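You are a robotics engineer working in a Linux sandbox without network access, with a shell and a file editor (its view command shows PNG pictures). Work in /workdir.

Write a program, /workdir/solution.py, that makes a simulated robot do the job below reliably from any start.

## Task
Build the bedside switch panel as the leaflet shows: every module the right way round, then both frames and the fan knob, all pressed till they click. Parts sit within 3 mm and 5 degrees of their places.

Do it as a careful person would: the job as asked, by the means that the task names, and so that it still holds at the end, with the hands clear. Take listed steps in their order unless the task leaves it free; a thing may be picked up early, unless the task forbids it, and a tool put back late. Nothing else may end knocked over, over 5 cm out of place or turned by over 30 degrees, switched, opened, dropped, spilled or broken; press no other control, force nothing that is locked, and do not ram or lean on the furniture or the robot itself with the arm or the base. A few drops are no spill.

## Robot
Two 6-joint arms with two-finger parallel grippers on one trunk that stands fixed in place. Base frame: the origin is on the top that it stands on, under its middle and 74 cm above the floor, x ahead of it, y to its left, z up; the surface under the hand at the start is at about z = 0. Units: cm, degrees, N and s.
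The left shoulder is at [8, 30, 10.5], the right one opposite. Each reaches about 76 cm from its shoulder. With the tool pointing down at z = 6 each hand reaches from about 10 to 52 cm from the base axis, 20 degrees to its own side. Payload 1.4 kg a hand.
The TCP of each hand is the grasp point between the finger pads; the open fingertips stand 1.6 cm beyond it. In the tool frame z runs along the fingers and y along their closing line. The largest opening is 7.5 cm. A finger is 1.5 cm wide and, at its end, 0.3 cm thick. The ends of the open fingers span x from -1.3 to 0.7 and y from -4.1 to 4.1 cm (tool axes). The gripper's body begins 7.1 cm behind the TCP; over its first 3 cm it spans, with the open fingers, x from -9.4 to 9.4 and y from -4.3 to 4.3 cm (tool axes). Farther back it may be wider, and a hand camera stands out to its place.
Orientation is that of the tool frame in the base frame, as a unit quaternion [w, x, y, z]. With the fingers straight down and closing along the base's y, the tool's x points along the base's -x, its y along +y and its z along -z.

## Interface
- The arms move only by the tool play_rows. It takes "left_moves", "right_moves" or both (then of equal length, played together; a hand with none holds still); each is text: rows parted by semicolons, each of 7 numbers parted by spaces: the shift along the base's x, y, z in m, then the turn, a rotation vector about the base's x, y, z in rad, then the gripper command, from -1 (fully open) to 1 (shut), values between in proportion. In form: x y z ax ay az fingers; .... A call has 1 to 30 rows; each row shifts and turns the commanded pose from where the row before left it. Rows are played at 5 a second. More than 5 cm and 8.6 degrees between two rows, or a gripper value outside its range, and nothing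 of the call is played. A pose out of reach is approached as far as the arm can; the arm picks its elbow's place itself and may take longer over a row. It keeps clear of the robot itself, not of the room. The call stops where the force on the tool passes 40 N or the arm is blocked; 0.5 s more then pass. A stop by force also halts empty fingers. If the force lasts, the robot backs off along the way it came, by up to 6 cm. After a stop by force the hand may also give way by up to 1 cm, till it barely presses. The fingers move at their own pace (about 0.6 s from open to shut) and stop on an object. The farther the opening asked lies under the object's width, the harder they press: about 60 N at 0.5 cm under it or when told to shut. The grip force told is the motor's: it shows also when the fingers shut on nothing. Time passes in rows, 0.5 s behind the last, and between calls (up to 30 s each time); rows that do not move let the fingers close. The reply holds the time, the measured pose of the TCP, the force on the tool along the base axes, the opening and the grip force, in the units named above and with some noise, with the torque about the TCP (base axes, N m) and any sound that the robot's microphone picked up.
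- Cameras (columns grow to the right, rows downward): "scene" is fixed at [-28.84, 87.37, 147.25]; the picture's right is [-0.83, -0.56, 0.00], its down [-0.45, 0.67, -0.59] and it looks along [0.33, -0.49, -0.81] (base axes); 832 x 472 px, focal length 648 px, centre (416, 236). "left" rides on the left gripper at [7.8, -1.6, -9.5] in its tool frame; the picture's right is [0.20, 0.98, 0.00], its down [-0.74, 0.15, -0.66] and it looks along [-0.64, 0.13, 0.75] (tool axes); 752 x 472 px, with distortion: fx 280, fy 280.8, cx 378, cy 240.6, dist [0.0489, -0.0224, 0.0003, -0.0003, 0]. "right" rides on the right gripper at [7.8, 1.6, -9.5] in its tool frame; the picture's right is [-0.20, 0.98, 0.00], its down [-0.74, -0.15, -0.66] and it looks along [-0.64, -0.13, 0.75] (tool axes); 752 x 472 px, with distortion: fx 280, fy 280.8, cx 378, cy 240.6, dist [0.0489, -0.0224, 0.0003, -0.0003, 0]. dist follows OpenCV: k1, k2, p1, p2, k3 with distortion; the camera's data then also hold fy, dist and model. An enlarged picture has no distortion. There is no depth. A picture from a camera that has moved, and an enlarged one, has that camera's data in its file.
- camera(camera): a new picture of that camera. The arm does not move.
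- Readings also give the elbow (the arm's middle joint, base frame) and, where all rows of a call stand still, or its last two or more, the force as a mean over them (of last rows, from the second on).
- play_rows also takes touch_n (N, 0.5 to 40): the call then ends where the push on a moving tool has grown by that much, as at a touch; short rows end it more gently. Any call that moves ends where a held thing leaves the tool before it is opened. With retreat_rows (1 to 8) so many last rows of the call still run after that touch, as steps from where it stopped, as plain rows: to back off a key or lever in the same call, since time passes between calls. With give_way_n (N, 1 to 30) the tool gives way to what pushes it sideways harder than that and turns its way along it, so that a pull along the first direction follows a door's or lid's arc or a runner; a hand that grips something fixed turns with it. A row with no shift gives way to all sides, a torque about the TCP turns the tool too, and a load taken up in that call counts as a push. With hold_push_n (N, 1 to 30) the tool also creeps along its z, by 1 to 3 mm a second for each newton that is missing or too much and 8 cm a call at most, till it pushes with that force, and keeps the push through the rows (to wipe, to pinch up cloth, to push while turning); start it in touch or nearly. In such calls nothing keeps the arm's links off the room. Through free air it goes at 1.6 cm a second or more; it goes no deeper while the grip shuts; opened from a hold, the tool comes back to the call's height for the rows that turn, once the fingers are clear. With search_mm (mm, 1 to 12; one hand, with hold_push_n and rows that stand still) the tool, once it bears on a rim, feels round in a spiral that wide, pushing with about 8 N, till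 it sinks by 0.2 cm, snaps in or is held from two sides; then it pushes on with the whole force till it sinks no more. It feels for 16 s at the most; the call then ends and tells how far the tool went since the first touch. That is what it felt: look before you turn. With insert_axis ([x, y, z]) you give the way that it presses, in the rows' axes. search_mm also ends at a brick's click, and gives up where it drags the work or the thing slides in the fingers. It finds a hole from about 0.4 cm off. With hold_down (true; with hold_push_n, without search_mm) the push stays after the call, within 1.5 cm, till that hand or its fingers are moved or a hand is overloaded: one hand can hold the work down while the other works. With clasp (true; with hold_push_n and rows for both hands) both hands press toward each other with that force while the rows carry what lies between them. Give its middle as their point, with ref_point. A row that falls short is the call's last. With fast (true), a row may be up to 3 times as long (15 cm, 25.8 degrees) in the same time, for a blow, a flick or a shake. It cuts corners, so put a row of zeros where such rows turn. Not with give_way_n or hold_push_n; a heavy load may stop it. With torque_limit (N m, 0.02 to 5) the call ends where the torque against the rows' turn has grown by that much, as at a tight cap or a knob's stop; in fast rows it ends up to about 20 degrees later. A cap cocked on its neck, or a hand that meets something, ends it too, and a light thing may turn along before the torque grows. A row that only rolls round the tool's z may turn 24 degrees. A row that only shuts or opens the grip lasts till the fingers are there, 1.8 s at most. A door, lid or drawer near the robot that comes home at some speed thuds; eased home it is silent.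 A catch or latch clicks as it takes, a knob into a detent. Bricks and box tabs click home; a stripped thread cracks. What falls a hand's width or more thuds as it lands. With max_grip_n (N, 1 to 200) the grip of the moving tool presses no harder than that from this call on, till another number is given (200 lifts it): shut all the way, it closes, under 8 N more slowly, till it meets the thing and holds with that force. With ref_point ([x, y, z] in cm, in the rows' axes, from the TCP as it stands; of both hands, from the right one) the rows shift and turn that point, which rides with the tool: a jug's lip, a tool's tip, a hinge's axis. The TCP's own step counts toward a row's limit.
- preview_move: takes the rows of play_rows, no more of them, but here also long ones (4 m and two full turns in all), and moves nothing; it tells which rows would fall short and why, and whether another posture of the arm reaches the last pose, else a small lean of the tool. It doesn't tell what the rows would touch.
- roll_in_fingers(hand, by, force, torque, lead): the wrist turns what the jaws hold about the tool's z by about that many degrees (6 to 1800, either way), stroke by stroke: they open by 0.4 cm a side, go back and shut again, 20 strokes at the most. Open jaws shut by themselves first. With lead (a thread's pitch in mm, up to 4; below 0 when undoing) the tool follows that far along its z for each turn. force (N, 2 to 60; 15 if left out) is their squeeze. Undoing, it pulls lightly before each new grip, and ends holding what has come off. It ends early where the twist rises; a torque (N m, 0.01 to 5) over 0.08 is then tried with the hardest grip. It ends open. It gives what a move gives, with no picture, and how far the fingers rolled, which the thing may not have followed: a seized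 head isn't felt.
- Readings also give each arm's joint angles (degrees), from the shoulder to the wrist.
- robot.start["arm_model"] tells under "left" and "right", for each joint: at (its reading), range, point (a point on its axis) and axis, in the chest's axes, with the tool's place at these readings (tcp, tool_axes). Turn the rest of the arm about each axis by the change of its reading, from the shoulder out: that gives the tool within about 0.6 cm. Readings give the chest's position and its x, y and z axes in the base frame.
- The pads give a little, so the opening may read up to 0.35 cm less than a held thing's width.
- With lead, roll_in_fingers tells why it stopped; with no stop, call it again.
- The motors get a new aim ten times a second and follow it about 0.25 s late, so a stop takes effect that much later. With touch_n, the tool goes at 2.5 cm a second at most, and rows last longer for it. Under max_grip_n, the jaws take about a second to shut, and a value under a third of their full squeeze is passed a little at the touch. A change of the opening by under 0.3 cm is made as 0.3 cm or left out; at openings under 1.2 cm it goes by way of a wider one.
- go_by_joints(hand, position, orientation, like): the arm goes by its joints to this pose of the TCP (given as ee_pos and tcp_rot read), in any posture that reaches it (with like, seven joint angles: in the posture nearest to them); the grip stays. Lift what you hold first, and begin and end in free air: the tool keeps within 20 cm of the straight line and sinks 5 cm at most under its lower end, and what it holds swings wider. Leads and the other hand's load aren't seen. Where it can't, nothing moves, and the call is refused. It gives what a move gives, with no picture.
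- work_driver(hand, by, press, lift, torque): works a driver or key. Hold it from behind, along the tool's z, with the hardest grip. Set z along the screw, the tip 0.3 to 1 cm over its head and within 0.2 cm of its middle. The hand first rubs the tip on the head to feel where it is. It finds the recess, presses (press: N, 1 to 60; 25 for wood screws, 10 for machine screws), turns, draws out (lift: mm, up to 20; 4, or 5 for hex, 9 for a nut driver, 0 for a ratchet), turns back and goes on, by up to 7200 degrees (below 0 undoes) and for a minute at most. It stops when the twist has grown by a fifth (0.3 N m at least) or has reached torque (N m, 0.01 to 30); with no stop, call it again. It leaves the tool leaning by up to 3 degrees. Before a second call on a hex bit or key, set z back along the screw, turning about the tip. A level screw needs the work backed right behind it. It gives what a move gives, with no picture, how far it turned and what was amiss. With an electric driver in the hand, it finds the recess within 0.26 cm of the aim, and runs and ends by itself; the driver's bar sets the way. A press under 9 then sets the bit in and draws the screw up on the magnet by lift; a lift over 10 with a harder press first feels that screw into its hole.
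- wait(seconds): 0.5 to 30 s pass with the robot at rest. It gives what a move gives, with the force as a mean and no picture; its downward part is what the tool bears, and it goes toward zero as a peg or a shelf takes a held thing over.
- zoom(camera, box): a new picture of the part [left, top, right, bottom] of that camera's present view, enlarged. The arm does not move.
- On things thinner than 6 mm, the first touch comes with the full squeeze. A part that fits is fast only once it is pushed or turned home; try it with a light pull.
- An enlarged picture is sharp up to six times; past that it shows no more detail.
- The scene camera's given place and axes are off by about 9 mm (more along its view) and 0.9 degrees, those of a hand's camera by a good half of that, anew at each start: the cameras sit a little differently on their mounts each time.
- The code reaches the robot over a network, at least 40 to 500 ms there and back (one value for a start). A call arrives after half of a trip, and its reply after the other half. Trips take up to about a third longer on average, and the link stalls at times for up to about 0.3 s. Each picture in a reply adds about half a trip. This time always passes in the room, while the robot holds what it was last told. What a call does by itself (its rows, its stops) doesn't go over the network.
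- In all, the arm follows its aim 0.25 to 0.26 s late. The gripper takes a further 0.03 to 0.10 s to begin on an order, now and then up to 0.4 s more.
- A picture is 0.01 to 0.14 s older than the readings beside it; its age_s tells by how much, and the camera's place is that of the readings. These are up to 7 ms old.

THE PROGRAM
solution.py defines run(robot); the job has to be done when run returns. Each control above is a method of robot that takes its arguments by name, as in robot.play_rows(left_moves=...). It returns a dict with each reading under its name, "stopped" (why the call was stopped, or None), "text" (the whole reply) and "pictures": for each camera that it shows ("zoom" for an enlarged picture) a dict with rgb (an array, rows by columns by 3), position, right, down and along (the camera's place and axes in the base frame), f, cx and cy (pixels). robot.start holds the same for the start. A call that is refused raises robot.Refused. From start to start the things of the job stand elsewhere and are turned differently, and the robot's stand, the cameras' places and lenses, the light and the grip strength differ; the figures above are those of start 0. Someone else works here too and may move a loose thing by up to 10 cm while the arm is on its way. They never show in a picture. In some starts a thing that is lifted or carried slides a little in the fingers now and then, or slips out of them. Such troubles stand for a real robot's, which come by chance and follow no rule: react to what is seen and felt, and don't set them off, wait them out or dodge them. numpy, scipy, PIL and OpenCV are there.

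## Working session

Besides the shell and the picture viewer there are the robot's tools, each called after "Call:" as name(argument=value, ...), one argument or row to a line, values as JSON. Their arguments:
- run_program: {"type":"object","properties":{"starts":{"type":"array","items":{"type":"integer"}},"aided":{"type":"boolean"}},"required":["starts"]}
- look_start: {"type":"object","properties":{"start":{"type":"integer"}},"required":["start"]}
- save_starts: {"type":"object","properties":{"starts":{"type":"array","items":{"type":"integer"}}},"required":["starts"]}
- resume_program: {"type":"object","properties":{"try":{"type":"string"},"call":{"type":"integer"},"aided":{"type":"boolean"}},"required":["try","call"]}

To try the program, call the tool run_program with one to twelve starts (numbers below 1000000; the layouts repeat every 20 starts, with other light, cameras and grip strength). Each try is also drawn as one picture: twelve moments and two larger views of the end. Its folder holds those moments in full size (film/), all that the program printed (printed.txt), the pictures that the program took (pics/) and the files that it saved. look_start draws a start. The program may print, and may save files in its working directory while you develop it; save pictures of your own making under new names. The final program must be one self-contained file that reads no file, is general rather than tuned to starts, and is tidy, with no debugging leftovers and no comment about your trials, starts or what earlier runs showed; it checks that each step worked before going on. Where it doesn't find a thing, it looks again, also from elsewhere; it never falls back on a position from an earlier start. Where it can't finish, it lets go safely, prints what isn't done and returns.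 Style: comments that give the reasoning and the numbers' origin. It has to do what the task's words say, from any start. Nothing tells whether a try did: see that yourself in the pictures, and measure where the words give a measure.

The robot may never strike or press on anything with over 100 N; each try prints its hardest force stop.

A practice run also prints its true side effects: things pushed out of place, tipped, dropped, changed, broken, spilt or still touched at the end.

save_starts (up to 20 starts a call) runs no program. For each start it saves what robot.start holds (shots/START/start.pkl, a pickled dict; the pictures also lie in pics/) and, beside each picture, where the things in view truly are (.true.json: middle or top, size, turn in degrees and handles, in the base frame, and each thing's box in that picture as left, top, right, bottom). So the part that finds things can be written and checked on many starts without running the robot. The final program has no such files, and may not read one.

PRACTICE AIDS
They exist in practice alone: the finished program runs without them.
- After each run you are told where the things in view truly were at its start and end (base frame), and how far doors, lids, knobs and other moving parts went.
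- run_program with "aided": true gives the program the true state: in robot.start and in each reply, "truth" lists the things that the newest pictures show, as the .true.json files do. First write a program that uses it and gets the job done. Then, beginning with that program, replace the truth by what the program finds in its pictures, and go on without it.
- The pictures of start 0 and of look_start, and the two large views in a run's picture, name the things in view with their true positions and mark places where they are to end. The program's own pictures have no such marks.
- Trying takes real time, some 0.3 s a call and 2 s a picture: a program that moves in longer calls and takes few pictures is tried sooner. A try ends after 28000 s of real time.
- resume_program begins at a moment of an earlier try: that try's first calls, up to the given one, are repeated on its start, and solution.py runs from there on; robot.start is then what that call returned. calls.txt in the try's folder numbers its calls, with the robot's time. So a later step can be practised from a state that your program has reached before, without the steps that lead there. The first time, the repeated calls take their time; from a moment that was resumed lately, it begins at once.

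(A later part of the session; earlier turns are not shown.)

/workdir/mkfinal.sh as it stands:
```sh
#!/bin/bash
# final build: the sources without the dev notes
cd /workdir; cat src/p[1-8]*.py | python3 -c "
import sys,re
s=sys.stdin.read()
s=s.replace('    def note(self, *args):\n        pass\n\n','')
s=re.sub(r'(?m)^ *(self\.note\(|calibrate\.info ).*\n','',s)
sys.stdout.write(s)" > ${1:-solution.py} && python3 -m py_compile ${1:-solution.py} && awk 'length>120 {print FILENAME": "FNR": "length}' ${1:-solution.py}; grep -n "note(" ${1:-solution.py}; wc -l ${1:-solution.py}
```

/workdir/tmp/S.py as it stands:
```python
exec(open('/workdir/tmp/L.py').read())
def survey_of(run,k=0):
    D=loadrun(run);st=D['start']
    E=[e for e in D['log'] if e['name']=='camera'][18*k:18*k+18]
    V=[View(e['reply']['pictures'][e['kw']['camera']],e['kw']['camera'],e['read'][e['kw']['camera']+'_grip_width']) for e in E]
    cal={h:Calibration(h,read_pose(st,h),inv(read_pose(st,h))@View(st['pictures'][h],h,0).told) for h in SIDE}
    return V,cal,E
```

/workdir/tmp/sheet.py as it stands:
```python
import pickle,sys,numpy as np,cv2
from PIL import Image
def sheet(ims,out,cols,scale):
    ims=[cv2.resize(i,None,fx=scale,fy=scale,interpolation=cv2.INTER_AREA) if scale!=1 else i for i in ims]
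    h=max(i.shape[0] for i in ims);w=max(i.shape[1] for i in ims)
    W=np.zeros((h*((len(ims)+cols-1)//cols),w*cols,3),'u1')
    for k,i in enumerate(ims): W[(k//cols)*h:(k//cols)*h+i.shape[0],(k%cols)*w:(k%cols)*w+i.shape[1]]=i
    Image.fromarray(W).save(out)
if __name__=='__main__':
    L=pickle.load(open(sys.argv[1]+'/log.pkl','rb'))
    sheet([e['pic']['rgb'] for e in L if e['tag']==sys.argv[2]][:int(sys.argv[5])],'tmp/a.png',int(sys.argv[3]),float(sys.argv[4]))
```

Call:
run_program(
  starts=[2,3,5,7,10,13,14,15,16,17,11,4],
  aided=true,
)

```text
start 2: the program ran to its end; ended at 1035 s after 622 calls; force stops 0; side effects: none; picture: runs/020_start2/film.png
truly, at the start (base frame, cm): switch panel middle [36.1, -1.3, 2.1], turned -98.0 degrees; lamp switch middle [26.8, -33.0, 1.8], turned -123.0 degrees; lamp switch middle [33.9, 30.5, 2.5], turned -90.0 degrees; fan regulator middle [33.9, -27.5, 3.0], turned -90.0 degrees; privacy switch middle [24.0, 23.2, 1.8], turned 167.0 degrees; lamp switch middle [25.9, 16.5, 2.5], turned -90.0 degrees; charger module middle [23.5, 32.8, 1.8], turned -169.0 degrees; service switch middle [25.9, -25.5, 2.5], turned -90.0 degrees; blank module middle [30.6, 16.4, 1.8], turned -177.0 degrees; lamp switch middle [33.9, -18.5, 2.5], turned -90.0 degrees; socket module middle [33.9, 23.2, 2.5], turned -90.0 degrees; cover frame middle [43.4, 23.5, 2.1], turned -90.0 degrees; cover frame middle [43.4, -25.5, 2.1], turned -90.0 degrees; fan knob middle [28.5, -17.7, 1.7], turned 9.0 degrees; parts board middle [34.9, -25.5, 0.8], turned -90.0 degrees; parts board middle [34.9, 23.5, 0.8], turned -90.0 degrees
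truly, at the end (base frame, cm): switch panel middle [36.1, -1.3, 2.1], turned -98.0 degrees; lamp switch middle [31.7, -1.8, 3.7], turned -98.0 degrees; lamp switch middle [40.8, 1.4, 3.7], turned -98.0 degrees; fan regulator middle [40.4, -1.9, 4.2], turned -98.0 degrees; privacy switch middle [39.9, -5.2, 3.7], turned -98.0 degrees; lamp switch middle [41.2, 3.6, 3.7], turned -98.0 degrees; charger module middle [32.6, 4.8, 3.7], turned -98.0 degrees; service switch middle [32.3, 2.6, 3.7], turned -98.0 degrees; blank module middle [32.0, 0.4, 3.7], turned 82.0 degrees; lamp switch middle [39.6, -7.4, 3.7], turned -98.0 degrees; socket module middle [31.2, -5.1, 3.7], turned -98.0 degrees; cover frame middle [40.4, -1.9, 4.5], turned -98.0 degrees; cover frame middle [31.8, -0.7, 4.5], turned 82.0 degrees; fan knob middle [40.4, -1.9, 6.2], turned 174.0 degrees; parts board middle [34.9, -25.5, 0.8], turned -90.0 degrees; parts board middle [35.2, 23.6, 0.8], turned -90.0 degrees

start 3: the program ran to its end; ended at 972 s after 547 calls; force stops 0; side effects: none; picture: runs/020_start3/film.png
truly, at the start (base frame, cm): switch panel middle [26.0, -6.8, 2.1], turned 179.0 degrees; lamp switch middle [23.5, -38.0, 1.8], turned 107.0 degrees; lamp switch middle [34.9, 25.2, 2.5], turned -90.0 degrees; fan regulator middle [33.9, -32.5, 3.0], turned -90.0 degrees; privacy switch middle [24.6, 20.6, 1.8], turned -41.0 degrees; lamp switch middle [21.9, 11.7, 1.6], turned -171.0 degrees; charger module middle [25.1, 26.5, 1.8], turned -72.0 degrees; service switch middle [25.9, -32.8, 1.8], turned -19.0 degrees; blank module middle [34.9, 10.7, 2.5], turned -90.0 degrees; lamp switch middle [31.2, -23.4, 1.8], turned -171.0 degrees; socket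 module middle [32.9, 19.6, 2.5], turned -101.0 degrees; cover frame middle [44.4, 18.2, 2.1], turned -90.0 degrees; cover frame middle [43.4, -30.5, 2.1], turned -90.0 degrees; fan knob middle [21.2, -20.1, 1.4], turned -153.0 degrees; parts board middle [34.9, -30.5, 0.8], turned -90.0 degrees; parts board middle [35.9, 18.2, 0.8], turned -90.0 degrees
truly, at the end (base frame, cm): switch panel middle [26.0, -6.8, 2.1], turned 179.0 degrees; lamp switch middle [31.4, -11.2, 3.7], turned 179.0 degrees; lamp switch middle [29.2, -11.2, 3.7], turned 178.0 degrees; fan regulator middle [25.9, -11.1, 4.2], turned 178.0 degrees; privacy switch middle [22.5, -11.0, 3.7], turned 179.0 degrees; lamp switch middle [20.3, -11.0, 3.7], turned 179.0 degrees; charger module middle [31.6, -2.6, 3.6], turned 179.0 degrees; service switch middle [29.4, -2.6, 3.7], turned 179.0 degrees; blank module middle [27.2, -2.6, 3.7], turned -1.0 degrees; lamp switch middle [32.7, -18.1, 1.7], turned -89.0 degrees; socket module middle [32.9, 19.6, 2.5], turned -101.0 degrees; cover frame middle [44.4, 18.2, 2.1], turned -90.0 degrees; cover frame middle [43.4, -30.5, 2.1], turned -90.0 degrees; fan knob middle [20.0, -20.0, 0.9], turned -154.0 degrees; parts board middle [34.9, -30.5, 0.8], turned -90.0 degrees; parts board middle [35.9, 18.2, 0.8], turned -90.0 degrees

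start 5: the program ran to its end; ended at 763 s after 477 calls; force stops 0; side effects: none; picture: runs/020_start5/film.png
truly, at the start (base frame, cm): switch panel middle [33.3, -1.3, 2.1], turned -81.0 degrees; lamp switch middle [28.3, -31.5, 1.8], turned -90.0 degrees; lamp switch middle [33.9, 30.5, 2.5], turned -90.0 degrees; fan regulator middle [34.2, -24.6, 3.0], turned 71.0 degrees; privacy switch middle [25.2, 21.6, 1.8], turned 113.0 degrees; charger module middle [25.9, 31.6, 1.8], turned -93.0 degrees; service switch middle [25.9, -25.5, 2.5], turned -90.0 degrees; blank module middle [33.9, 16.0, 2.5], turned -90.0 degrees; lamp switch middle [33.9, -18.5, 2.5], turned -90.0 degrees; socket module middle [33.9, 23.2, 2.5], turned -90.0 degrees; cover frame middle [43.4, 23.5, 2.1], turned -90.0 degrees; cover frame middle [43.4, -25.5, 2.1], turned -90.0 degrees; fan knob middle [23.6, -17.4, 1.7], turned 11.0 degrees; parts board middle [34.9, -25.5, 0.8], turned -90.0 degrees; parts board middle [34.9, 23.5, 0.8], turned -90.0 degrees; leaflet middle [61.7, -7.1, 13.3], turned -91.0 degrees
truly, at the end (base frame, cm): switch panel middle [33.3, -1.3, 2.1], turned -81.0 degrees; lamp switch middle [39.6, -12.8, 1.0], turned -92.0 degrees; lamp switch middle [37.0, 2.6, 3.7], turned -81.0 degrees; fan regulator middle [37.6, -0.7, 4.2], turned -81.0 degrees; privacy switch middle [38.1, -3.9, 3.7], turned -81.0 degrees; lamp switch middle [38.5, -6.1, 3.7], turned -81.0 degrees; charger module middle [28.2, 3.5, 3.6], turned -81.0 degrees; service switch middle [28.6, 1.3, 3.6], turned -81.0 degrees; lamp switch middle [36.7, 4.8, 3.7], turned -81.0 degrees; socket module middle [33.9, 23.2, 2.5], turned -90.0 degrees; cover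 frame middle [43.4, 23.5, 2.1], turned -90.0 degrees; cover frame middle [43.4, -25.5, 2.1], turned -90.0 degrees; fan knob middle [23.6, -17.4, 1.7], turned 11.0 degrees; parts board middle [34.9, -25.5, 0.8], turned -90.0 degrees; parts board middle [34.9, 23.5, 0.8], turned -90.0 degrees

start 7: the program ran to its end; ended at 1027 s after 632 calls; force stops 0; side effects: none; picture: runs/020_start7/film.png
truly, at the start (base frame, cm): switch panel middle [31.6, -5.5, 2.1], turned -93.0 degrees; lamp switch middle [26.7, -40.7, 2.5], turned -86.0 degrees; lamp switch middle [34.6, 27.5, 1.8], turned 51.0 degrees; fan regulator middle [33.3, -40.7, 3.0], turned -102.0 degrees; privacy switch middle [28.8, 18.6, 1.8], turned -8.0 degrees; lamp switch middle [25.0, 12.7, 1.8], turned 127.0 degrees; charger module middle [24.5, 28.6, 1.8], turned 51.0 degrees; service switch middle [23.6, -33.4, 1.8], turned -141.0 degrees; blank module middle [33.9, 11.0, 2.5], turned -90.0 degrees; lamp switch middle [38.2, -29.1, 1.8], turned -4.0 degrees; socket module middle [33.9, 18.2, 2.5], turned -90.0 degrees; cover frame middle [43.4, 18.5, 2.1], turned -90.0 degrees; cover frame middle [43.7, -32.6, 2.1], turned -86.0 degrees; fan knob middle [22.9, -22.2, 1.5], turned 42.0 degrees; parts board middle [35.2, -33.1, 0.8], turned -86.0 degrees; parts board middle [34.9, 18.5, 0.8], turned -90.0 degrees
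truly, at the end (base frame, cm): switch panel middle [31.6, -5.5, 2.1], turned -93.0 degrees; lamp switch middle [36.0, -2.4, 3.7], turned -93.0 degrees; lamp switch middle [36.2, -0.1, 3.7], turned -93.0 degrees; fan regulator middle [35.9, -5.7, 4.2], turned -93.0 degrees; privacy switch middle [35.7, -9.0, 3.7], turned -93.0 degrees; lamp switch middle [27.3, -6.4, 3.6], turned -93.0 degrees; blank module middle [27.4, -4.2, 3.7], turned -93.0 degrees; lamp switch middle [35.7, -11.2, 3.7], turned -92.0 degrees; socket module middle [27.1, -9.7, 3.7], turned -93.0 degrees; cover frame middle [46.7, -0.8, 0.5], turned -89.0 degrees; cover frame middle [43.8, -32.6, 2.1], turned -86.0 degrees; fan knob middle [23.0, -22.2, 1.5], turned 43.0 degrees; parts board middle [35.3, -33.1, 0.8], turned -86.0 degrees; parts board middle [34.9, 18.5, 0.8], turned -90.0 degrees

start 10: the program ran to its end; ended at 731 s after 384 calls; force stops 0; side effects: none; picture: runs/020_start10/film.png
truly, at the start (base frame, cm): switch panel middle [34.0, -9.1, 2.1], turned 91.0 degrees; lamp switch middle [25.9, -43.1, 1.8], turned 84.0 degrees; lamp switch middle [33.9, 20.5, 2.5], turned -90.0 degrees; fan regulator middle [29.0, -30.6, 3.0], turned -91.0 degrees; privacy switch middle [25.9, 13.5, 2.5], turned -90.0 degrees; lamp switch middle [24.0, 6.2, 1.8], turned 20.0 degrees; charger module middle [24.2, 22.7, 1.8], turned 134.0 degrees; service switch middle [29.0, -37.9, 1.8], turned -57.0 degrees; blank module middle [33.9, 6.0, 2.5], turned -90.0 degrees; lamp switch middle [37.6, -26.4, 1.8], turned 86.0 degrees; socket module middle [34.9, 13.6, 2.5], turned -157.0 degrees; cover frame middle [43.4, 13.5, 2.1], turned -90.0 degrees; cover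 frame middle [44.5, -33.2, 2.1], turned -91.0 degrees; fan knob middle [23.8, -24.9, 1.7], turned -68.0 degrees; parts board middle [36.0, -33.0, 0.8], turned -91.0 degrees; parts board middle [34.9, 13.5, 0.8], turned -90.0 degrees
truly, at the end (base frame, cm): switch panel middle [34.0, -9.1, 2.1], turned 91.0 degrees; lamp switch middle [25.9, -43.1, 1.8], turned 84.0 degrees; lamp switch middle [29.8, -12.6, 3.7], turned 91.0 degrees; fan regulator middle [29.7, -9.2, 4.2], turned 92.0 degrees; privacy switch middle [25.3, 11.6, 2.5], turned -39.0 degrees; lamp switch middle [29.9, -14.8, 3.6], turned 91.0 degrees; charger module middle [24.2, 22.7, 1.8], turned 134.0 degrees; service switch middle [29.0, -37.9, 1.8], turned -57.0 degrees; blank module middle [33.9, 6.0, 2.5], turned -90.0 degrees; lamp switch middle [37.6, -26.4, 1.8], turned 86.0 degrees; socket module middle [34.9, 13.6, 2.5], turned -157.0 degrees; cover frame middle [43.4, 13.5, 2.1], turned -90.0 degrees; cover frame middle [44.5, -33.2, 2.1], turned -91.0 degrees; fan knob middle [23.8, -24.9, 1.7], turned -68.0 degrees; parts board middle [36.0, -33.0, 0.8], turned -91.0 degrees; parts board middle [34.9, 13.5, 0.8], turned -90.0 degrees

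start 13: the program ran to its end; ended at 1519 s after 821 calls; force stops 3, the hardest at 42 N; side effects: none; picture: runs/020_start13/film.png
truly, at the start (base frame, cm): switch panel middle [23.1, -5.7, 2.1], turned 173.0 degrees; lamp switch middle [16.3, -37.9, 2.5], turned -89.0 degrees; fan regulator middle [24.4, -39.7, 3.0], turned 27.0 degrees; privacy switch middle [15.4, 17.1, 1.8], turned 106.0 degrees; lamp switch middle [18.1, 9.9, 1.8], turned -74.0 degrees; service switch middle [16.1, -30.9, 2.5], turned -89.0 degrees; blank module middle [24.8, 10.6, 2.5], turned -90.0 degrees; lamp switch middle [27.3, -25.8, 1.8], turned -13.0 degrees; socket module middle [24.8, 17.8, 2.5], turned -90.0 degrees; cover frame middle [34.3, 18.1, 2.1], turned -90.0 degrees; cover frame middle [33.6, -30.5, 2.1], turned -89.0 degrees; fan knob middle [13.1, -23.8, 1.7], turned -149.0 degrees; parts board middle [25.1, -30.7, 0.8], turned -89.0 degrees; parts board middle [25.8, 18.1, 0.8], turned -90.0 degrees; leaflet middle [50.4, -8.1, 13.3], turned -89.0 degrees
truly, at the end (base frame, cm): switch panel middle [21.2, -5.6, 2.1], turned 173.0 degrees; lamp switch middle [26.1, -10.6, 3.7], turned 173.0 degrees; lamp switch middle [23.9, -10.3, 3.7], turned 173.0 degrees; fan regulator middle [20.6, -9.9, 4.2], turned 173.0 degrees; privacy switch middle [17.3, -9.4, 3.7], turned 173.0 degrees; lamp switch middle [15.1, -9.2, 3.7], turned 173.0 degrees; charger module middle [27.2, -2.1, 3.7], turned 173.0 degrees; service switch middle [25.0, -1.8, 3.7], turned 173.0 degrees; blank module middle [22.8, -1.5, 3.7], turned -7.0 degrees; lamp switch middle [20.6, -1.2, 3.7], turned 173.0 degrees; socket module middle [17.3, -0.8, 3.7],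 turned 173.0 degrees; cover frame middle [20.6, -9.9, 4.5], turned 173.0 degrees; cover frame middle [21.7, -1.4, 4.5], turned 173.0 degrees; fan knob middle [20.6, -9.9, 6.2], turned 147.0 degrees; parts board middle [25.2, -30.6, 0.8], turned -89.0 degrees; parts board middle [25.8, 18.1, 0.8], turned -90.0 degrees

start 14: the program ran to its end; ended at 408 s after 215 calls; force stops 0; side effects: none; picture: runs/020_start14/film.png
truly, at the start (base frame, cm): switch panel middle [35.9, 2.6, 2.1], turned -2.0 degrees; lamp switch middle [28.0, -29.2, 1.8], turned 25.0 degrees; lamp switch middle [33.9, 35.5, 2.5], turned -90.0 degrees; fan regulator middle [33.3, -23.0, 3.0], turned -93.0 degrees; privacy switch middle [25.9, 28.5, 2.5], turned -90.0 degrees; charger module middle [23.1, 33.7, 1.8], turned -93.0 degrees; service switch middle [25.4, -20.6, 2.5], turned -93.0 degrees; blank module middle [33.9, 21.0, 2.5], turned -90.0 degrees; lamp switch middle [37.8, -17.3, 1.8], turned -10.0 degrees; socket module middle [34.8, 30.6, 2.5], turned -78.0 degrees; cover frame middle [43.4, 28.5, 2.1], turned -90.0 degrees; cover frame middle [42.9, -21.5, 2.1], turned -93.0 degrees; fan knob middle [28.4, -13.6, 1.7], turned -6.0 degrees; parts board middle [34.9, 28.5, 0.8], turned -90.0 degrees; parts board middle [34.4, -21.1, 0.8], turned -93.0 degrees; leaflet middle [59.9, 6.5, 13.3], turned -91.0 degrees
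truly, at the end (base frame, cm): switch panel middle [35.9, 2.6, 2.1], turned -2.0 degrees; lamp switch middle [28.0, -29.2, 1.8], turned 25.0 degrees; lamp switch middle [33.9, 35.5, 2.5], turned -90.0 degrees; fan regulator middle [38.8, -9.6, 3.6], turned -24.0 degrees; privacy switch middle [25.9, 28.5, 2.5], turned -90.0 degrees; lamp switch middle [22.6, 20.1, 1.8], turned 156.0 degrees; charger module middle [23.1, 33.7, 1.8], turned -93.0 degrees; service switch middle [25.4, -20.6, 2.5], turned -93.0 degrees; blank module middle [33.9, 21.0, 2.5], turned -90.0 degrees; lamp switch middle [37.8, -17.3, 1.8], turned -10.0 degrees; socket module middle [34.8, 30.6, 2.5], turned -78.0 degrees; cover frame middle [43.4, 28.5, 2.1], turned -90.0 degrees; cover frame middle [42.9, -21.5, 2.1], turned -93.0 degrees; fan knob middle [28.4, -13.6, 1.7], turned -6.0 degrees; parts board middle [34.9, 28.5, 0.8], turned -90.0 degrees; parts board middle [34.4, -21.1, 0.8], turned -93.0 degrees

start 15: the program ran to its end; ended at 1288 s after 696 calls; force stops 0; side effects: none; picture: runs/020_start15/film.png
truly, at the start (base frame, cm): switch panel middle [24.9, -10.0, 2.1], turned -92.0 degrees; lamp switch middle [22.4, -45.7, 1.8], turned -47.0 degrees; lamp switch middle [29.2, 22.2, 1.8], turned -11.0 degrees; fan regulator middle [29.3, -40.2, 3.0], turned -69.0 degrees; privacy switch middle [23.5, 14.4, 1.8], turned 24.0 degrees; lamp switch middle [18.4, 5.9, 1.8], turned 73.0 degrees; charger module middle [20.9, 20.5, 2.5], turned -90.0 degrees; service switch middle [19.8, -35.1, 1.8], turned 115.0 degrees; blank module middle [28.1, 5.3, 1.8], turned -7.0 degrees; lamp switch middle [30.4, -32.7, 1.8], turned -140.0 degrees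; socket module middle [28.9, 13.2, 2.5], turned -90.0 degrees; cover frame middle [38.4, 13.5, 2.1], turned -90.0 degrees; cover frame middle [39.1, -35.7, 2.1], turned -89.0 degrees; fan knob middle [18.7, -25.6, 1.7], turned 43.0 degrees; parts board middle [30.6, -35.8, 0.8], turned -89.0 degrees; parts board middle [29.9, 13.5, 0.8], turned -90.0 degrees
truly, at the end (base frame, cm): switch panel middle [24.9, -10.0, 2.1], turned -92.0 degrees; lamp switch middle [20.5, -11.0, 3.7], turned -92.0 degrees; lamp switch middle [29.4, -6.9, 3.7], turned -92.0 degrees; fan regulator middle [29.2, -10.2, 4.2], turned -93.0 degrees; privacy switch middle [29.1, -13.6, 3.7], turned -92.0 degrees; lamp switch middle [29.0, -15.8, 3.7], turned -92.0 degrees; charger module middle [20.8, -4.3, 3.7], turned -92.0 degrees; service switch middle [20.7, -6.5, 3.7], turned -92.0 degrees; blank module middle [20.6, -8.8, 3.7], turned -93.0 degrees; lamp switch middle [29.5, -4.7, 3.7], turned -92.0 degrees; socket module middle [20.4, -14.3, 3.7], turned -93.0 degrees; cover frame middle [35.3, -6.4, 2.5], turned -79.0 degrees; cover frame middle [39.1, -35.7, 2.1], turned -89.0 degrees; fan knob middle [18.7, -25.5, 1.7], turned 43.0 degrees; parts board middle [30.6, -35.8, 0.8], turned -89.0 degrees; parts board middle [29.9, 13.5, 0.8], turned -90.0 degrees

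start 16: the program ran to its end; ended at 1086 s after 624 calls; force stops 0; side effects: none; picture: runs/020_start16/film.png
truly, at the start (base frame, cm): switch panel middle [33.9, 4.9, 2.1], turned -94.0 degrees; lamp switch middle [25.6, -28.9, 2.5], turned -98.0 degrees; lamp switch middle [33.9, 35.5, 2.5], turned -90.0 degrees; fan regulator middle [34.0, -26.1, 3.0], turned -112.0 degrees; privacy switch middle [25.9, 28.5, 2.5], turned -90.0 degrees; lamp switch middle [25.9, 21.5, 2.5], turned -90.0 degrees; charger module middle [28.3, 35.9, 1.8], turned 173.0 degrees; service switch middle [27.8, -24.5, 1.8], turned 66.0 degrees; blank module middle [33.9, 21.0, 2.5], turned -90.0 degrees; lamp switch middle [35.4, -16.1, 2.5], turned -98.0 degrees; socket module middle [33.9, 28.2, 2.5], turned -90.0 degrees; cover frame middle [43.4, 28.5, 2.1], turned -90.0 degrees; cover frame middle [43.9, -24.3, 2.1], turned -98.0 degrees; fan knob middle [21.6, -9.1, 0.9], turned 64.0 degrees; parts board middle [34.9, 28.5, 0.8], turned -90.0 degrees; parts board middle [35.5, -23.2, 0.8], turned -98.0 degrees
truly, at the end (base frame, cm): switch panel middle [33.9, 4.9, 2.1], turned -94.0 degrees; lamp switch middle [37.8, -0.9, 3.7], turned -94.0 degrees; lamp switch middle [38.6, 10.2, 3.7], turned -94.0 degrees; fan regulator middle [38.2, 4.6, 4.2], turned -94.0 degrees; privacy switch middle [38.0, 1.3, 3.7], turned -94.0 degrees; lamp switch middle [38.5, 7.9, 3.7], turned -94.0 degrees; charger module middle [30.1, 10.8, 3.7], turned -94.0 degrees; service switch middle [29.9, 8.6, 3.7], turned -94.0 degrees; blank module middle [29.8, 6.3, 3.7], turned -94.0 degrees; lamp switch middle [29.6, 4.1, 3.7], turned -94.0 degrees; socket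 module middle [29.3, 0.8, 3.7], turned -94.0 degrees; cover frame middle [38.2, 4.6, 4.5], turned 86.0 degrees; cover frame middle [29.6, 5.2, 4.5], turned -94.0 degrees; fan knob middle [38.2, 4.6, 6.2], turned 91.0 degrees; parts board middle [34.9, 28.5, 0.8], turned -90.0 degrees; parts board middle [35.5, -23.2, 0.8], turned -98.0 degrees

start 17: the program ran to its end; ended at 1099 s after 565 calls; force stops 1, the hardest at 40 N; side effects: none; picture: runs/020_start17/film.png
truly, at the start (base frame, cm): switch panel middle [27.9, -1.4, 2.1], turned -91.0 degrees; lamp switch middle [25.8, -31.7, 2.5], turned -92.0 degrees; lamp switch middle [33.8, 32.3, 2.5], turned -83.0 degrees; fan regulator middle [33.5, -25.4, 3.0], turned -5.0 degrees; privacy switch middle [24.3, 26.2, 1.8], turned -61.0 degrees; charger module middle [27.5, 34.2, 1.8], turned 41.0 degrees; service switch middle [24.4, -24.4, 1.8], turned 50.0 degrees; blank module middle [40.4, 14.0, 1.5], turned -78.0 degrees; lamp switch middle [32.9, -18.2, 1.8], turned -150.0 degrees; socket module middle [32.3, 26.0, 2.5], turned 121.0 degrees; cover frame middle [44.0, 26.4, 2.1], turned -83.0 degrees; cover frame middle [43.5, -25.4, 2.1], turned -92.0 degrees; fan knob middle [26.3, -17.7, 1.7], turned -92.0 degrees; parts board middle [35.5, 25.5, 0.8], turned -83.0 degrees; parts board middle [35.0, -25.0, 0.8], turned -92.0 degrees; leaflet middle [62.8, -2.6, 13.3], turned -90.0 degrees
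truly, at the end (base frame, cm): switch panel middle [27.9, -1.4, 2.1], turned -91.0 degrees; lamp switch middle [32.3, 4.1, 3.7], turned -91.0 degrees; lamp switch middle [32.3, 1.9, 3.7], turned -91.0 degrees; fan regulator middle [32.2, -1.5, 4.2], turned -91.0 degrees; privacy switch middle [32.2, -4.8, 3.7], turned -91.0 degrees; lamp switch middle [32.1, -7.0, 3.7], turned -91.0 degrees; charger module middle [23.6, 4.2, 3.7], turned -91.0 degrees; service switch middle [23.7, 2.0, 3.7], turned -91.0 degrees; blank module middle [23.6, -0.2, 3.7], turned 89.0 degrees; lamp switch middle [23.6, -2.5, 3.7], turned -90.0 degrees; socket module middle [23.6, -5.8, 3.7], turned -91.0 degrees; cover frame middle [32.2, -1.5, 4.5], turned -91.0 degrees; cover frame middle [23.6, -1.4, 4.5], turned 89.0 degrees; fan knob middle [32.2, -1.5, 6.2], turned 86.0 degrees; parts board middle [35.0, -25.0, 0.8], turned -92.0 degrees; parts board middle [35.5, 25.5, 0.8], turned -83.0 degrees

start 11: the program ran to its end; ended at 1061 s after 575 calls; force stops 0; side effects: none; picture: runs/020_start11/film.png
truly, at the start (base frame, cm): switch panel middle [32.3, -6.4, 2.1], turned -91.0 degrees; lamp switch middle [19.0, -38.2, 1.8], turned 176.0 degrees; fan regulator middle [29.1, -33.8, 3.0], turned 71.0 degrees; privacy switch middle [20.8, 18.2, 2.5], turned -94.0 degrees; lamp switch middle [20.2, 11.2, 2.5], turned -94.0 degrees; charger module middle [20.0, 22.8, 1.8], turned -68.0 degrees; service switch middle [23.9, -33.0, 1.8], turned 5.0 degrees; blank module middle [28.2, 10.1, 2.5], turned -94.0 degrees; lamp switch middle [28.9, -23.5, 2.5], turned -90.0 degrees; socket module middle [29.6, 17.1, 2.5], turned -4.0 degrees; cover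 frame middle [38.2, 16.9, 2.1], turned -94.0 degrees; cover frame middle [38.4, -30.5, 2.1], turned -90.0 degrees; fan knob middle [17.8, -21.4, 1.7], turned 139.0 degrees; parts board middle [29.9, -30.5, 0.8], turned -90.0 degrees; parts board middle [29.7, 17.5, 0.8], turned -94.0 degrees; leaflet middle [58.1, -12.0, 13.3], turned -90.0 degrees
truly, at the end (base frame, cm): switch panel middle [32.3, -6.4, 2.1], turned -91.0 degrees; lamp switch middle [28.0, -7.4, 3.7], turned -91.0 degrees; lamp switch middle [36.5, -12.1, 3.7], turned -91.0 degrees; fan regulator middle [36.6, -6.5, 4.2], turned -92.0 degrees; privacy switch middle [36.6, -9.8, 3.7], turned -91.0 degrees; lamp switch middle [36.8, -1.0, 3.7], turned -91.0 degrees; charger module middle [28.2, -0.7, 3.7], turned -91.0 degrees; service switch middle [28.1, -3.0, 3.7], turned -91.0 degrees; blank module middle [28.1, -5.2, 3.7], turned -91.0 degrees; lamp switch middle [36.7, -3.2, 3.7], turned -91.0 degrees; socket module middle [27.9, -10.7, 3.7], turned -91.0 degrees; cover frame middle [36.6, -6.5, 4.5], turned -92.0 degrees; cover frame middle [28.0, -6.3, 4.5], turned 89.0 degrees; fan knob middle [36.6, -6.5, 6.2], turned 161.0 degrees; parts board middle [29.9, -30.5, 0.8], turned -90.0 degrees; parts board middle [29.8, 17.5, 0.8], turned -94.0 degrees

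start 4: the program ran to its end; ended at 971 s after 593 calls; force stops 0; side effects: none; picture: runs/020_start4/film.png
truly, at the start (base frame, cm): switch panel middle [33.8, -2.2, 2.1], turned -94.0 degrees; lamp switch middle [33.7, 31.7, 2.5], turned -89.0 degrees; fan regulator middle [33.9, -27.5, 3.0], turned -90.0 degrees; privacy switch middle [25.8, 24.6, 2.5], turned -89.0 degrees; lamp switch middle [27.1, 16.7, 1.8], turned -156.0 degrees; charger module middle [25.7, 31.6, 2.5], turned -89.0 degrees; service switch middle [28.3, -29.7, 1.8], turned 71.0 degrees; blank module middle [33.9, 17.2, 2.5], turned -89.0 degrees; lamp switch middle [29.9, -18.9, 1.8], turned 178.0 degrees; socket module middle [33.8, 24.4, 2.5], turned -89.0 degrees; cover frame middle [43.3, 24.8, 2.1], turned -89.0 degrees; cover frame middle [43.4, -25.5, 2.1], turned -90.0 degrees; fan knob middle [25.9, -18.5, 1.7], turned -90.0 degrees; parts board middle [34.8, 24.7, 0.8], turned -89.0 degrees; parts board middle [34.9, -25.5, 0.8], turned -90.0 degrees; leaflet middle [60.9, 7.6, 13.3], turned -95.0 degrees
truly, at the end (base frame, cm): switch panel middle [33.8, -2.2, 2.1], turned -94.0 degrees; lamp switch middle [38.4, 3.0, 3.7], turned -93.0 degrees; lamp switch middle [38.3, 0.8, 3.7], turned -93.0 degrees; fan regulator middle [38.1, -2.5, 4.2], turned -94.0 degrees; privacy switch middle [37.8, -5.8, 3.7], turned -94.0 degrees; lamp switch middle [29.4, -3.1, 3.7], turned -94.0 degrees; charger module middle [29.9, 3.6, 3.7], turned -94.0 degrees; service switch middle [29.7, 1.4, 3.7], turned -93.0 degrees; blank module middle [29.6, -0.9, 3.7], turned -94.0 degrees; lamp switch middle [37.7, -8.0, 3.7], turned -94.0 degrees; socket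 module middle [29.2, -6.4, 3.7], turned -93.0 degrees; cover frame middle [38.1, -2.5, 4.5], turned 86.0 degrees; cover frame middle [29.5, -2.0, 4.5], turned 87.0 degrees; fan knob middle [38.1, -2.5, 6.2], turned 134.0 degrees; parts board middle [34.9, -25.5, 0.8], turned -90.0 degrees; parts board middle [34.8, 24.7, 0.8], turned -89.0 degrees
```

```bash
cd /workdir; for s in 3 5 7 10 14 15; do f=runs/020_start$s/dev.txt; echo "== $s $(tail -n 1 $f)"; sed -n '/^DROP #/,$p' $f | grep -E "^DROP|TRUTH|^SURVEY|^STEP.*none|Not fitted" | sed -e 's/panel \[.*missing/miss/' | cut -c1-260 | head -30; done
```

```text
== 3 CPU 1019 real 4051
DROP #196 lamp f 0.67 [ 24.54 -16.46  10.  ]
SURVEY #217 ['right'] 7 44s miss []
    TRUTH lamp [(([21.9, 11.7,  1.6]), -171.0), (([ 32.7, -18.1,   1.7]), -89.0)] FOUND [(([22.22, 11.78,  1.99]), (0.52), 87), (([ 32.81, -18.15,   1.73]), (0.49), 179)]
DROP #308 service f 0.50 [ 30.1  -15.05   9.57]
SURVEY #330 ['right'] 7 45s miss []
    TRUTH service [(([ 24. , -18.6,   1.6]), -81.0)] FOUND [(([ 24.14, -18.67,   1.56]), (0.6), 69)]
STEP lamp none
SURVEY #435 ['left', 'right'] 0 54s miss []
    TRUTH service [] FOUND []
STEP lamp none
SURVEY #472 ['left', 'right'] 29 134s miss []
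    TRUTH service [] FOUND []
STEP lamp none
SURVEY #509 ['left', 'right'] 29 133s miss []
    TRUTH service [] FOUND []
STEP lamp none
SURVEY #546 ['left', 'right'] 189 434s miss []
    TRUTH service [] FOUND []
STEP lamp none
Not fitted: lamp, socket, frame, frame, knob
== 5 CPU 202 real 2028
DROP #307 lamp f 0.57 [ 32.08 -16.99   9.95]
SURVEY #328 ['right'] 7 7s miss []
    TRUTH lamp [(([ 39.6, -12.8,   1. ]), -92.0), (([38.5, -6.1,  3.7]), -81.0)] FOUND [(([ 39.56, -13.02,   1.04]), (0.59), 86)]
STEP lamp none
SURVEY #365 ['left', 'right'] 7 20s miss []
    TRUTH lamp [(([ 39.6, -12.8,   1. ]), -92.0)] FOUND [(([ 39.56, -13.04,   1.08]), (0.58), 86)]
STEP lamp none
SURVEY #402 ['left', 'right'] 36 19s miss []
    TRUTH lamp [(([ 39.6, -12.8,   1. ]), -92.0)] FOUND [(([ 39.53, -13.06,   1.1 ]), (0.59), 86)]
STEP lamp none
SURVEY #439 ['left', 'right'] 36 22s miss []
    TRUTH lamp [(([ 39.6, -12.8,   1. ]), -92.0)] FOUND [(([ 39.56, -13.08,   1.09]), (0.61), 86)]
STEP lamp none
SURVEY #476 ['left', 'right'] 189 22s miss []
    TRUTH lamp [(([ 39.6, -12.8,   1. ]), -92.0)] FOUND [(([ 39.57, -13.05,   1.08]), (0.57), 86)]
STEP lamp none
Not fitted: lamp, socket, frame, frame, knob
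== 7 CPU 537 real 3199
DROP #145 privacy f 0.77 [33.26 -2.76 10.62]
SURVEY #185 ['left', 'right'] 7 80s miss []
    TRUTH privacy [(([28.6,  1.7,  5.2]), 36.0)] FOUND [(([28.84,  1.72,  5.3 ]), (0.67), 88)]
DROP #317 charger f 0.65 [27.46 10.21 11.23]
SURVEY #338 ['left'] 4 10s miss []
    TRUTH charger [(([27.6,  9.9,  2.5]), -30.0)] FOUND [(([27.84, 10.05,  2.55]), (0.7), 1)]
DROP #443 frame f 0.77 [38.54 -2.16  9.53]
SURVEY #483 ['left', 'right'] 6 64s miss []
    TRUTH frame [(([46.7, -0.8,  0.5]), -89.0), (([ 43.8, -32.6,   2.1]), -86.0)] FOUND [(([ 43.89, -32.65,   2.07]), (0.49), 1), (([46.9 , -0.64,  0.53]), (0.58), 1)]
STEP frame none
SURVEY #520 ['left', 'right'] 6 60s miss []
    TRUTH frame [(([46.7, -0.8,  0.5]), -89.0), (([ 43.8, -32.6,   2.1]), -86.0)] FOUND [(([ 43.72, -32.68,   2.12]), (0.55), 1), (([46.74, -0.72,  0.72]), (0.59), 1)]
STEP frame none
SURVEY #557 ['left', 'right'] 31 39s miss []
    TRUTH frame [(([46.7, -0.8,  0.5]), -89.0), (([ 43.8, -32.6,   2.1]), -86.0)] FOUND [(([ 43.9 , -32.74,   1.87]), (0.58), 1), (([45.6 , -1.28,  2.04]), (0.46), 3)]
STEP frame none
SURVEY #594 ['left', 'right'] 31 42s miss []
    TRUTH frame [(([46.7, -0.8,  0.5]), -89.0), (([ 43.8, -32.6,   2.1]), -86.0)] FOUND [(([ 43.86, -32.64,   2.01]), (0.56), 1), (([45.67, -1.3 ,  2.  ]), (0.46), 2)]
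STEP frame none
SURVEY #631 ['left', 'right'] 189 97s miss []
    TRUTH frame [(([46.7, -0.8,  0.5]), -89.0), (([ 43.8, -32.6,   2.1]), -86.0)] FOUND [(([ 43.81, -32.64,   2.  ]), (0.54), 1), (([45.6 , -1.27,  2.07]), (0.46), 2)]
STEP frame none
Not fitted: frame, frame, knob
== 10 CPU 1212 real 3879
DROP #68 lamp f 1.00 [ 29.98 -12.58  10.02]
SURVEY #111 ['left', 'right'] 7 83s miss []
    TRUTH lamp [(([ 25.9, -43.1,   1.8]), 84.0), (([ 29.6, -15. ,   5.2]), 84.0), (([24. ,  6.2,  1.8]), 20.0), (([ 37.6, -26.4,   1.8]), 86.0)] FOUND [(([24.02,  6.14,  2.03]), (0.71), 87), (([ 25.92, -43.37,   1.9 ]), (0.61), 86), (([ 37.61, -26.6 ,   1.86])
DROP #195 privacy f 0.48 [25.62 -0.52  9.32]
SURVEY #235 ['left', 'right'] 7 70s miss []
    TRUTH privacy [(([25.3, 11.6,  2.5]), -39.0)] FOUND [(([25.47, 11.5 ,  2.44]), (0.54), 180)]
STEP privacy none
SURVEY #272 ['left', 'right'] 7 66s miss []
    TRUTH privacy [(([25.3, 11.6,  2.5]), -39.0)] FOUND [(([25.44, 11.48,  2.49]), (0.56), 180)]
STEP privacy none
SURVEY #309 ['left', 'right'] 31 175s miss []
    TRUTH privacy [(([25.3, 11.6,  2.5]), -39.0)] FOUND [(([25.44, 11.55,  2.63]), (0.55), 180)]
STEP privacy none
SURVEY #346 ['left', 'right'] 31 169s miss []
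    TRUTH privacy [(([25.3, 11.6,  2.5]), -39.0)] FOUND [(([25.43, 11.51,  2.53]), (0.55), 180)]
STEP privacy none
SURVEY #383 ['left', 'right'] 189 466s miss []
    TRUTH privacy [(([25.3, 11.6,  2.5]), -39.0)] FOUND [(([25.42, 11.53,  2.54]), (0.57), 180)]
STEP privacy none
Not fitted: privacy, lamp, blank, service, charger, lamp, socket, frame, frame, knob
== 14 CPU 1852 real 4384
DROP #45 regulator f 0.58 [39.12 -5.96 10.97]
SURVEY #66 ['right'] 6 46s miss []
    TRUTH regulator [(([38.8, -9.6,  3.6]), -24.0)] FOUND [(([38.78, -9.79,  4.04]), (0.57), 61)]
STEP regulator none
SURVEY #103 ['left', 'right'] 6 170s miss []
    TRUTH regulator [(([38.8, -9.6,  3.6]), -24.0)] FOUND [(([38.91, -9.69,  3.77]), (0.63), 62)]
STEP regulator none
SURVEY #140 ['left', 'right'] 29 283s miss []
    TRUTH regulator [(([38.8, -9.6,  3.6]), -24.0)] FOUND [(([33.63, -1.95,  3.53]), (0.63), 2)]
STEP regulator none
SURVEY #177 ['left', 'right'] 29 344s miss []
    TRUTH regulator [(([38.8, -9.6,  3.6]), -24.0)] FOUND [(([38.8 , -9.79,  4.05]), (0.57), 61)]
STEP regulator none
SURVEY #214 ['left', 'right'] 189 924s miss []
    TRUTH regulator [(([38.8, -9.6,  3.6]), -24.0)] FOUND [(([33.67, -1.93,  3.51]), (0.57), 1)]
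STEP regulator none
Not fitted: regulator, lamp, lamp, privacy, lamp, blank, service, charger, lamp, socket, frame, frame, knob
== 15 CPU 1171 real 4394
DROP #77 lamp f 1.00 [29.63 -6.95  9.84]
SURVEY #117 ['left', 'right'] 7 103s miss []
    TRUTH lamp [(([ 22.4, -45.7,   1.8]), -47.0), (([29.2, -7.2,  5.7]), -91.0), (([18.4,  5.9,  1.8]), 73.0), (([ 30.4, -32.7,   1.8]), -140.0)] FOUND [(([18.48,  5.9 ,  1.97]), (0.58), 87), (([ 30.39, -32.94,   2.1 ]), (0.55), 86), (([ 22.46, -45.94,   2.01]
SURVEY #322 ['right'] 6 39s miss []
    TRUTH lamp [(([ 22.4, -45.6,   1.8]), -48.0)] FOUND [(([ 22.46, -45.93,   2.01]), (0.42), 87)]
DROP #374 charger f 0.86 [22.35 -0.44 10.63]
SURVEY #414 ['left', 'right'] 7 86s miss []
    TRUTH charger [(([22.8, -0.1,  5.7]), -91.0)] FOUND [(([22.94,  0.  ,  5.72]), (0.69), 0)]
DROP #507 frame f 0.90 [32.03 -6.92  9.55]
SURVEY #547 ['left', 'right'] 7 32s miss ['frame']
    TRUTH frame [(([35.3, -6.4,  2.5]), -79.0), (([ 39.1, -35.7,   2.1]), -89.0)] FOUND [(([ 39.2 , -35.8 ,   2.18]), (0.57), 0)]
STEP frame none
SURVEY #584 ['left', 'right'] 7 43s miss ['frame']
    TRUTH frame [(([35.3, -6.4,  2.5]), -79.0), (([ 39.1, -35.7,   2.1]), -89.0)] FOUND [(([ 39.22, -35.76,   2.15]), (0.58), 1)]
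STEP frame none
SURVEY #621 ['left', 'right'] 31 139s miss ['frame']
    TRUTH frame [(([35.3, -6.4,  2.5]), -79.0), (([ 39.1, -35.7,   2.1]), -89.0)] FOUND [(([ 39.23, -35.8 ,   2.14]), (0.58), 1)]
STEP frame none
SURVEY #658 ['left', 'right'] 31 136s miss []
    TRUTH frame [(([35.3, -6.4,  2.5]), -79.0), (([ 39.1, -35.7,   2.1]), -89.0)] FOUND [(([ 39.28, -35.8 ,   2.08]), (0.56), 1), (([27.15, -1.87,  2.35]), (0.33), 15)]
STEP frame none
SURVEY #695 ['left', 'right'] 189 444s miss []
    TRUTH frame [(([35.3, -6.4,  2.5]), -79.0), (([ 39.1, -35.7,   2.1]), -89.0)] FOUND [(([ 39.23, -35.77,   2.14]), (0.58), 1), (([  7.49, -28.08,   4.07]), (0.35), 13)]
STEP frame none
Not fitted: frame, frame, knob
```

```bash
cd /workdir && export OMP_NUM_THREADS=1 && cat tmp/show.py; sed -n '/^def loadrun/,$p' tmp/L.py; cat tmp/sv.py | head -40; for s in 2 13 16 17 11 4; do f=runs/020_start$s/dev.txt; echo "== $s $(tail -n 1 $f)"; sed -n '/^DROP #/,$p' $f | grep -E "^DROP|^SURVEY|^STEP.*none|Not fitted|passed its|pop" | sed -e 's/panel \[.*missing/miss/' | cut -c1-100 | tr '\n' ';' ; echo; done
```

```text
exec(open('/workdir/tmp/L.py').read())
SH={'socket':SOCKET,'regulator':REGULATOR,'frame':FRAME,'knob':KNOB,'panel':PANEL}
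def logview(e):
    pic=list(e['reply']['pictures'].values())[0];h=e['kw']['camera']
    v=View(pic,h,e['read'][h+'_grip_width']);v.T=e.get('view',v.T);return v
if __name__=='__main__':
    D=loadrun(sys.argv[1]);ims=[]
    for e in D['log']:
        if e['n'] in map(int,sys.argv[3:]):
            v=logview(e);im=draw(v,[Thing(SH.get(k,SINGLE),T) for k,T in e.get('things',[])] if sys.argv[2]=='1' else [])
            cv2.putText(im,str(e['n']),(5,20),0,.7,(255,255,0),2);ims.append(im)
    if len(ims)%2: ims.append(0*ims[0])
    cv2.imwrite('/workdir/tmp/a.png',np.concatenate([np.concatenate(ims[i:i+2],1) for i in range(0,len(ims),2)])[...,::-1])
def loadrun(run):
    from PIL import Image
    D=pickle.load(open(f'/workdir/runs/{run}/log.pkl','rb'))
    class P(dict):
        def __missing__(s,k):
            if k=='rgb': return np.array(Image.open(s['file']).convert('RGB'))
            raise KeyError(k)
    files={}
    for f in sorted(glob.glob(f'/workdir/runs/{run}/pics/*.png'),key=lambda f:int(os.path.basename(f).split('_')[0])):
        n,c=os.path.basename(f)[:-4].split('_')
        if int(n)>0: files.setdefault(c,[]).append(f)
    for e in D['log']:
        for c,p in list((e['reply'].get('pictures') or {}).items()):
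            e['reply']['pictures'][c]=P(p,file=files[c].pop(0))
    assert not any(files.values()),{c:len(f) for c,f in files.items()}
    return D
def e12(e): return np.delete(e,[6,7,8]) if len(e)==15 else e
# offline survey check: sv.py [runs]
exec(open('/workdir/tmp/S.py').read())
NAME={'regulator':'fan reg','knob':'fan knob','frame':'cover'}
ALL=[k for k,_ in SEATS]
def prepared(run):
    V,cal,E=survey_of(run);f=f'/workdir/tmp/cache/{run}.pkl'
    if not os.path.exists(f):
        M=calibrate(cal,V);pickle.dump(({h:(c.finger_seat,c.errors,c.white,c.blur) for h,c in cal.items()},[m.T for m in M]),open(f,'wb'));V,cal,E=survey_of(run)
    C,M=pickle.load(open(f,'rb'))
    for h,c in cal.items(): c.finger_seat,e,c.white,c.blur=C[h];c.set_errors(e)
    for v in V: cal[v.hand].prepare(v)
    truth={}
    for e in E:
        for t in e['reply'].get('truth') or []:
            if any(NAME.get(k,k) in t['name'] for k in KINDS): truth[(t['name'],round(t['centre'][0]),round(t['centre'][1]))]=t
    return V,cal,[Thing(sh,T,k) for sh,T,k in zip((PANEL,BOARD,BOARD),M,('panel','board','board'))],list(truth.values())
def judge(parts,truth):
    out=[];used=set();low=9
    for p in parts:
        c=[(np.linalg.norm(p.middle-t['centre']),i) for i,t in enumerate(truth) if NAME.get(p.kind,p.kind) in t['name']]
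        d,i=min(c,default=(9,0));tilt=np.degrees(np.arccos(min(1,p.T[2,2])))
        if d>1: out.append('PHANTOM %s %.2f %s'%(p.kind,p.merit,p.middle.round(0)));continue
        used.add(i);low=min(low,p.merit)
        if d>.45 or abs(tilt-truth[i]['tilt'])>6: out.append('off %s %.2f d%.1f t%.0f/%d'%(p.kind,p.merit,d,tilt,truth[i]['tilt']))
    out+=['MISSED %s %s t%d'%(t['name'],t['centre'],t['tilt']) for i,t in enumerate(truth) if i not in used and not any(np.linalg.norm(p.middle-t['centre'])<1 for p in parts)]
    return 'low %.2f '%low+'; '.join(out)
if __name__=='__main__':
    for run in sys.argv[1:]:
        V,cal,B,truth=prepared(run);t0=time.time()
        parts=find_parts(V,SIDE,ALL,B,B,[],[])
        print(run,len(parts),'%.0fs'%(time.time()-t0),judge(parts,truth),flush=True)
== 2 CPU 267 real 2630
DROP #145 privacy f 1.00 [39.81 -4.66 10.02];SURVEY #185 ['left', 'right'] 7 70s miss [];DROP #282 service f 0.88 [33.22 -1.47 10.69];SURVEY #322 ['left', 'right'] 6 62s miss [];DROP #497 frame f 0.90 [33.18 -3.    9.51];SURVEY #537 ['left', 'right'] 7 48s miss [];SURVEY #588 ['right'] 5 2s miss [];
== 13 CPU 545 real 4072
DROP #194 lamp f 0.70 [ 21.03 -15.97  10.04];SURVEY #215 ['right'] 5 32s miss [];DROP #257 blank f 0.85 [24.58  1.19  9.8 ];SURVEY #297 ['left', 'right'] 7 87s miss [];STEP lamp none;SURVEY #424 ['left', 'right'] 0 24s miss [];    #461 t860 right=3 p [22.47, -2.97, 9.61] F [-0.4, -0.9, 1.3] w 1.0 0.0 row 3 (right): the force ;    #470 t872 right=3 p [22.52, -2.84, 9.59] F [0.7, 0.4, 0.5] w 0.0 0.1 row 3 (right): the force on;    #479 t883 right=3 p [22.4, -2.83, 9.59] F [0.1, -0.3, 0.7] w 0.0 0.0 row 3 (right): the force on;STEP lamp none;SURVEY #521 ['left', 'right'] 0 57s miss [];SURVEY #573 ['right'] 0 3s miss [];DROP #627 frame f 0.60 [28.14  0.61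  9.31];SURVEY #667 ['left', 'right'] 7 45s miss [];STEP frame none;SURVEY #704 ['left', 'right'] 7 45s miss [];SURVEY #762 ['right'] 14 50s miss [];
== 16 CPU 388 real 2899
DROP #132 privacy f 0.92 [38.43  2.57 12.34];SURVEY #173 ['left', 'right'] 5 99s miss [];DROP #242 blank f 0.85 [31.83  9.61  9.63];SURVEY #263 ['left'] 5 32s miss [];DROP #419 frame f 1.00 [38.6   4.43  9.58];SURVEY #460 ['left', 'right'] 6 66s miss [];DROP #515 knob f 0.52 [31.22 -3.54  8.9 ];SURVEY #555 ['left', 'right'] 7 23s miss [];
== 17 CPU 252 real 2685
DROP #132 privacy f 1.00 [32.3  -4.8   9.75];SURVEY #172 ['left', 'right'] 7 77s miss [];    #275 t541 left_=6 p [24.04, -1.18, 7.34] F [-0.5, -0.9, 1.2] w 0.0 0.0 row 6 (left): the force o;DROP #411 socket f 0.63 [19.63  0.29 10.04];SURVEY #451 ['left', 'right'] 6 87s miss [];
== 11 CPU 220 real 2523
DROP #45 regulator f 0.48 [ 33.6  -23.43  10.45];SURVEY #66 ['right'] 6 11s miss [];DROP #370 socket f 0.73 [31.81 -3.31 11.37];SURVEY #410 ['left', 'right'] 6 75s miss [];DROP #473 frame f 0.92 [29.32 -8.18  9.24];SURVEY #494 ['right'] 6 34s miss [];DROP #522 knob f 0.93 [34.39 -8.07 11.55];SURVEY #543 ['right'] 6 12s miss [];
== 4 CPU 277 real 2594
DROP #68 lamp f 0.86 [39.95  4.58 10.01];SURVEY #89 ['left'] 6 39s miss [];DROP #153 privacy f 1.00 [38.06 -6.16  9.6 ];SURVEY #195 ['left', 'right'] 6 63s miss [];DROP #474 frame f 0.69 [33.91 -8.4   8.83];SURVEY #495 ['right'] 6 30s miss [];DROP #524 knob f 0.74 [34.82 -5.85 11.24];SURVEY #564 ['left', 'right'] 4 23s miss [];
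```

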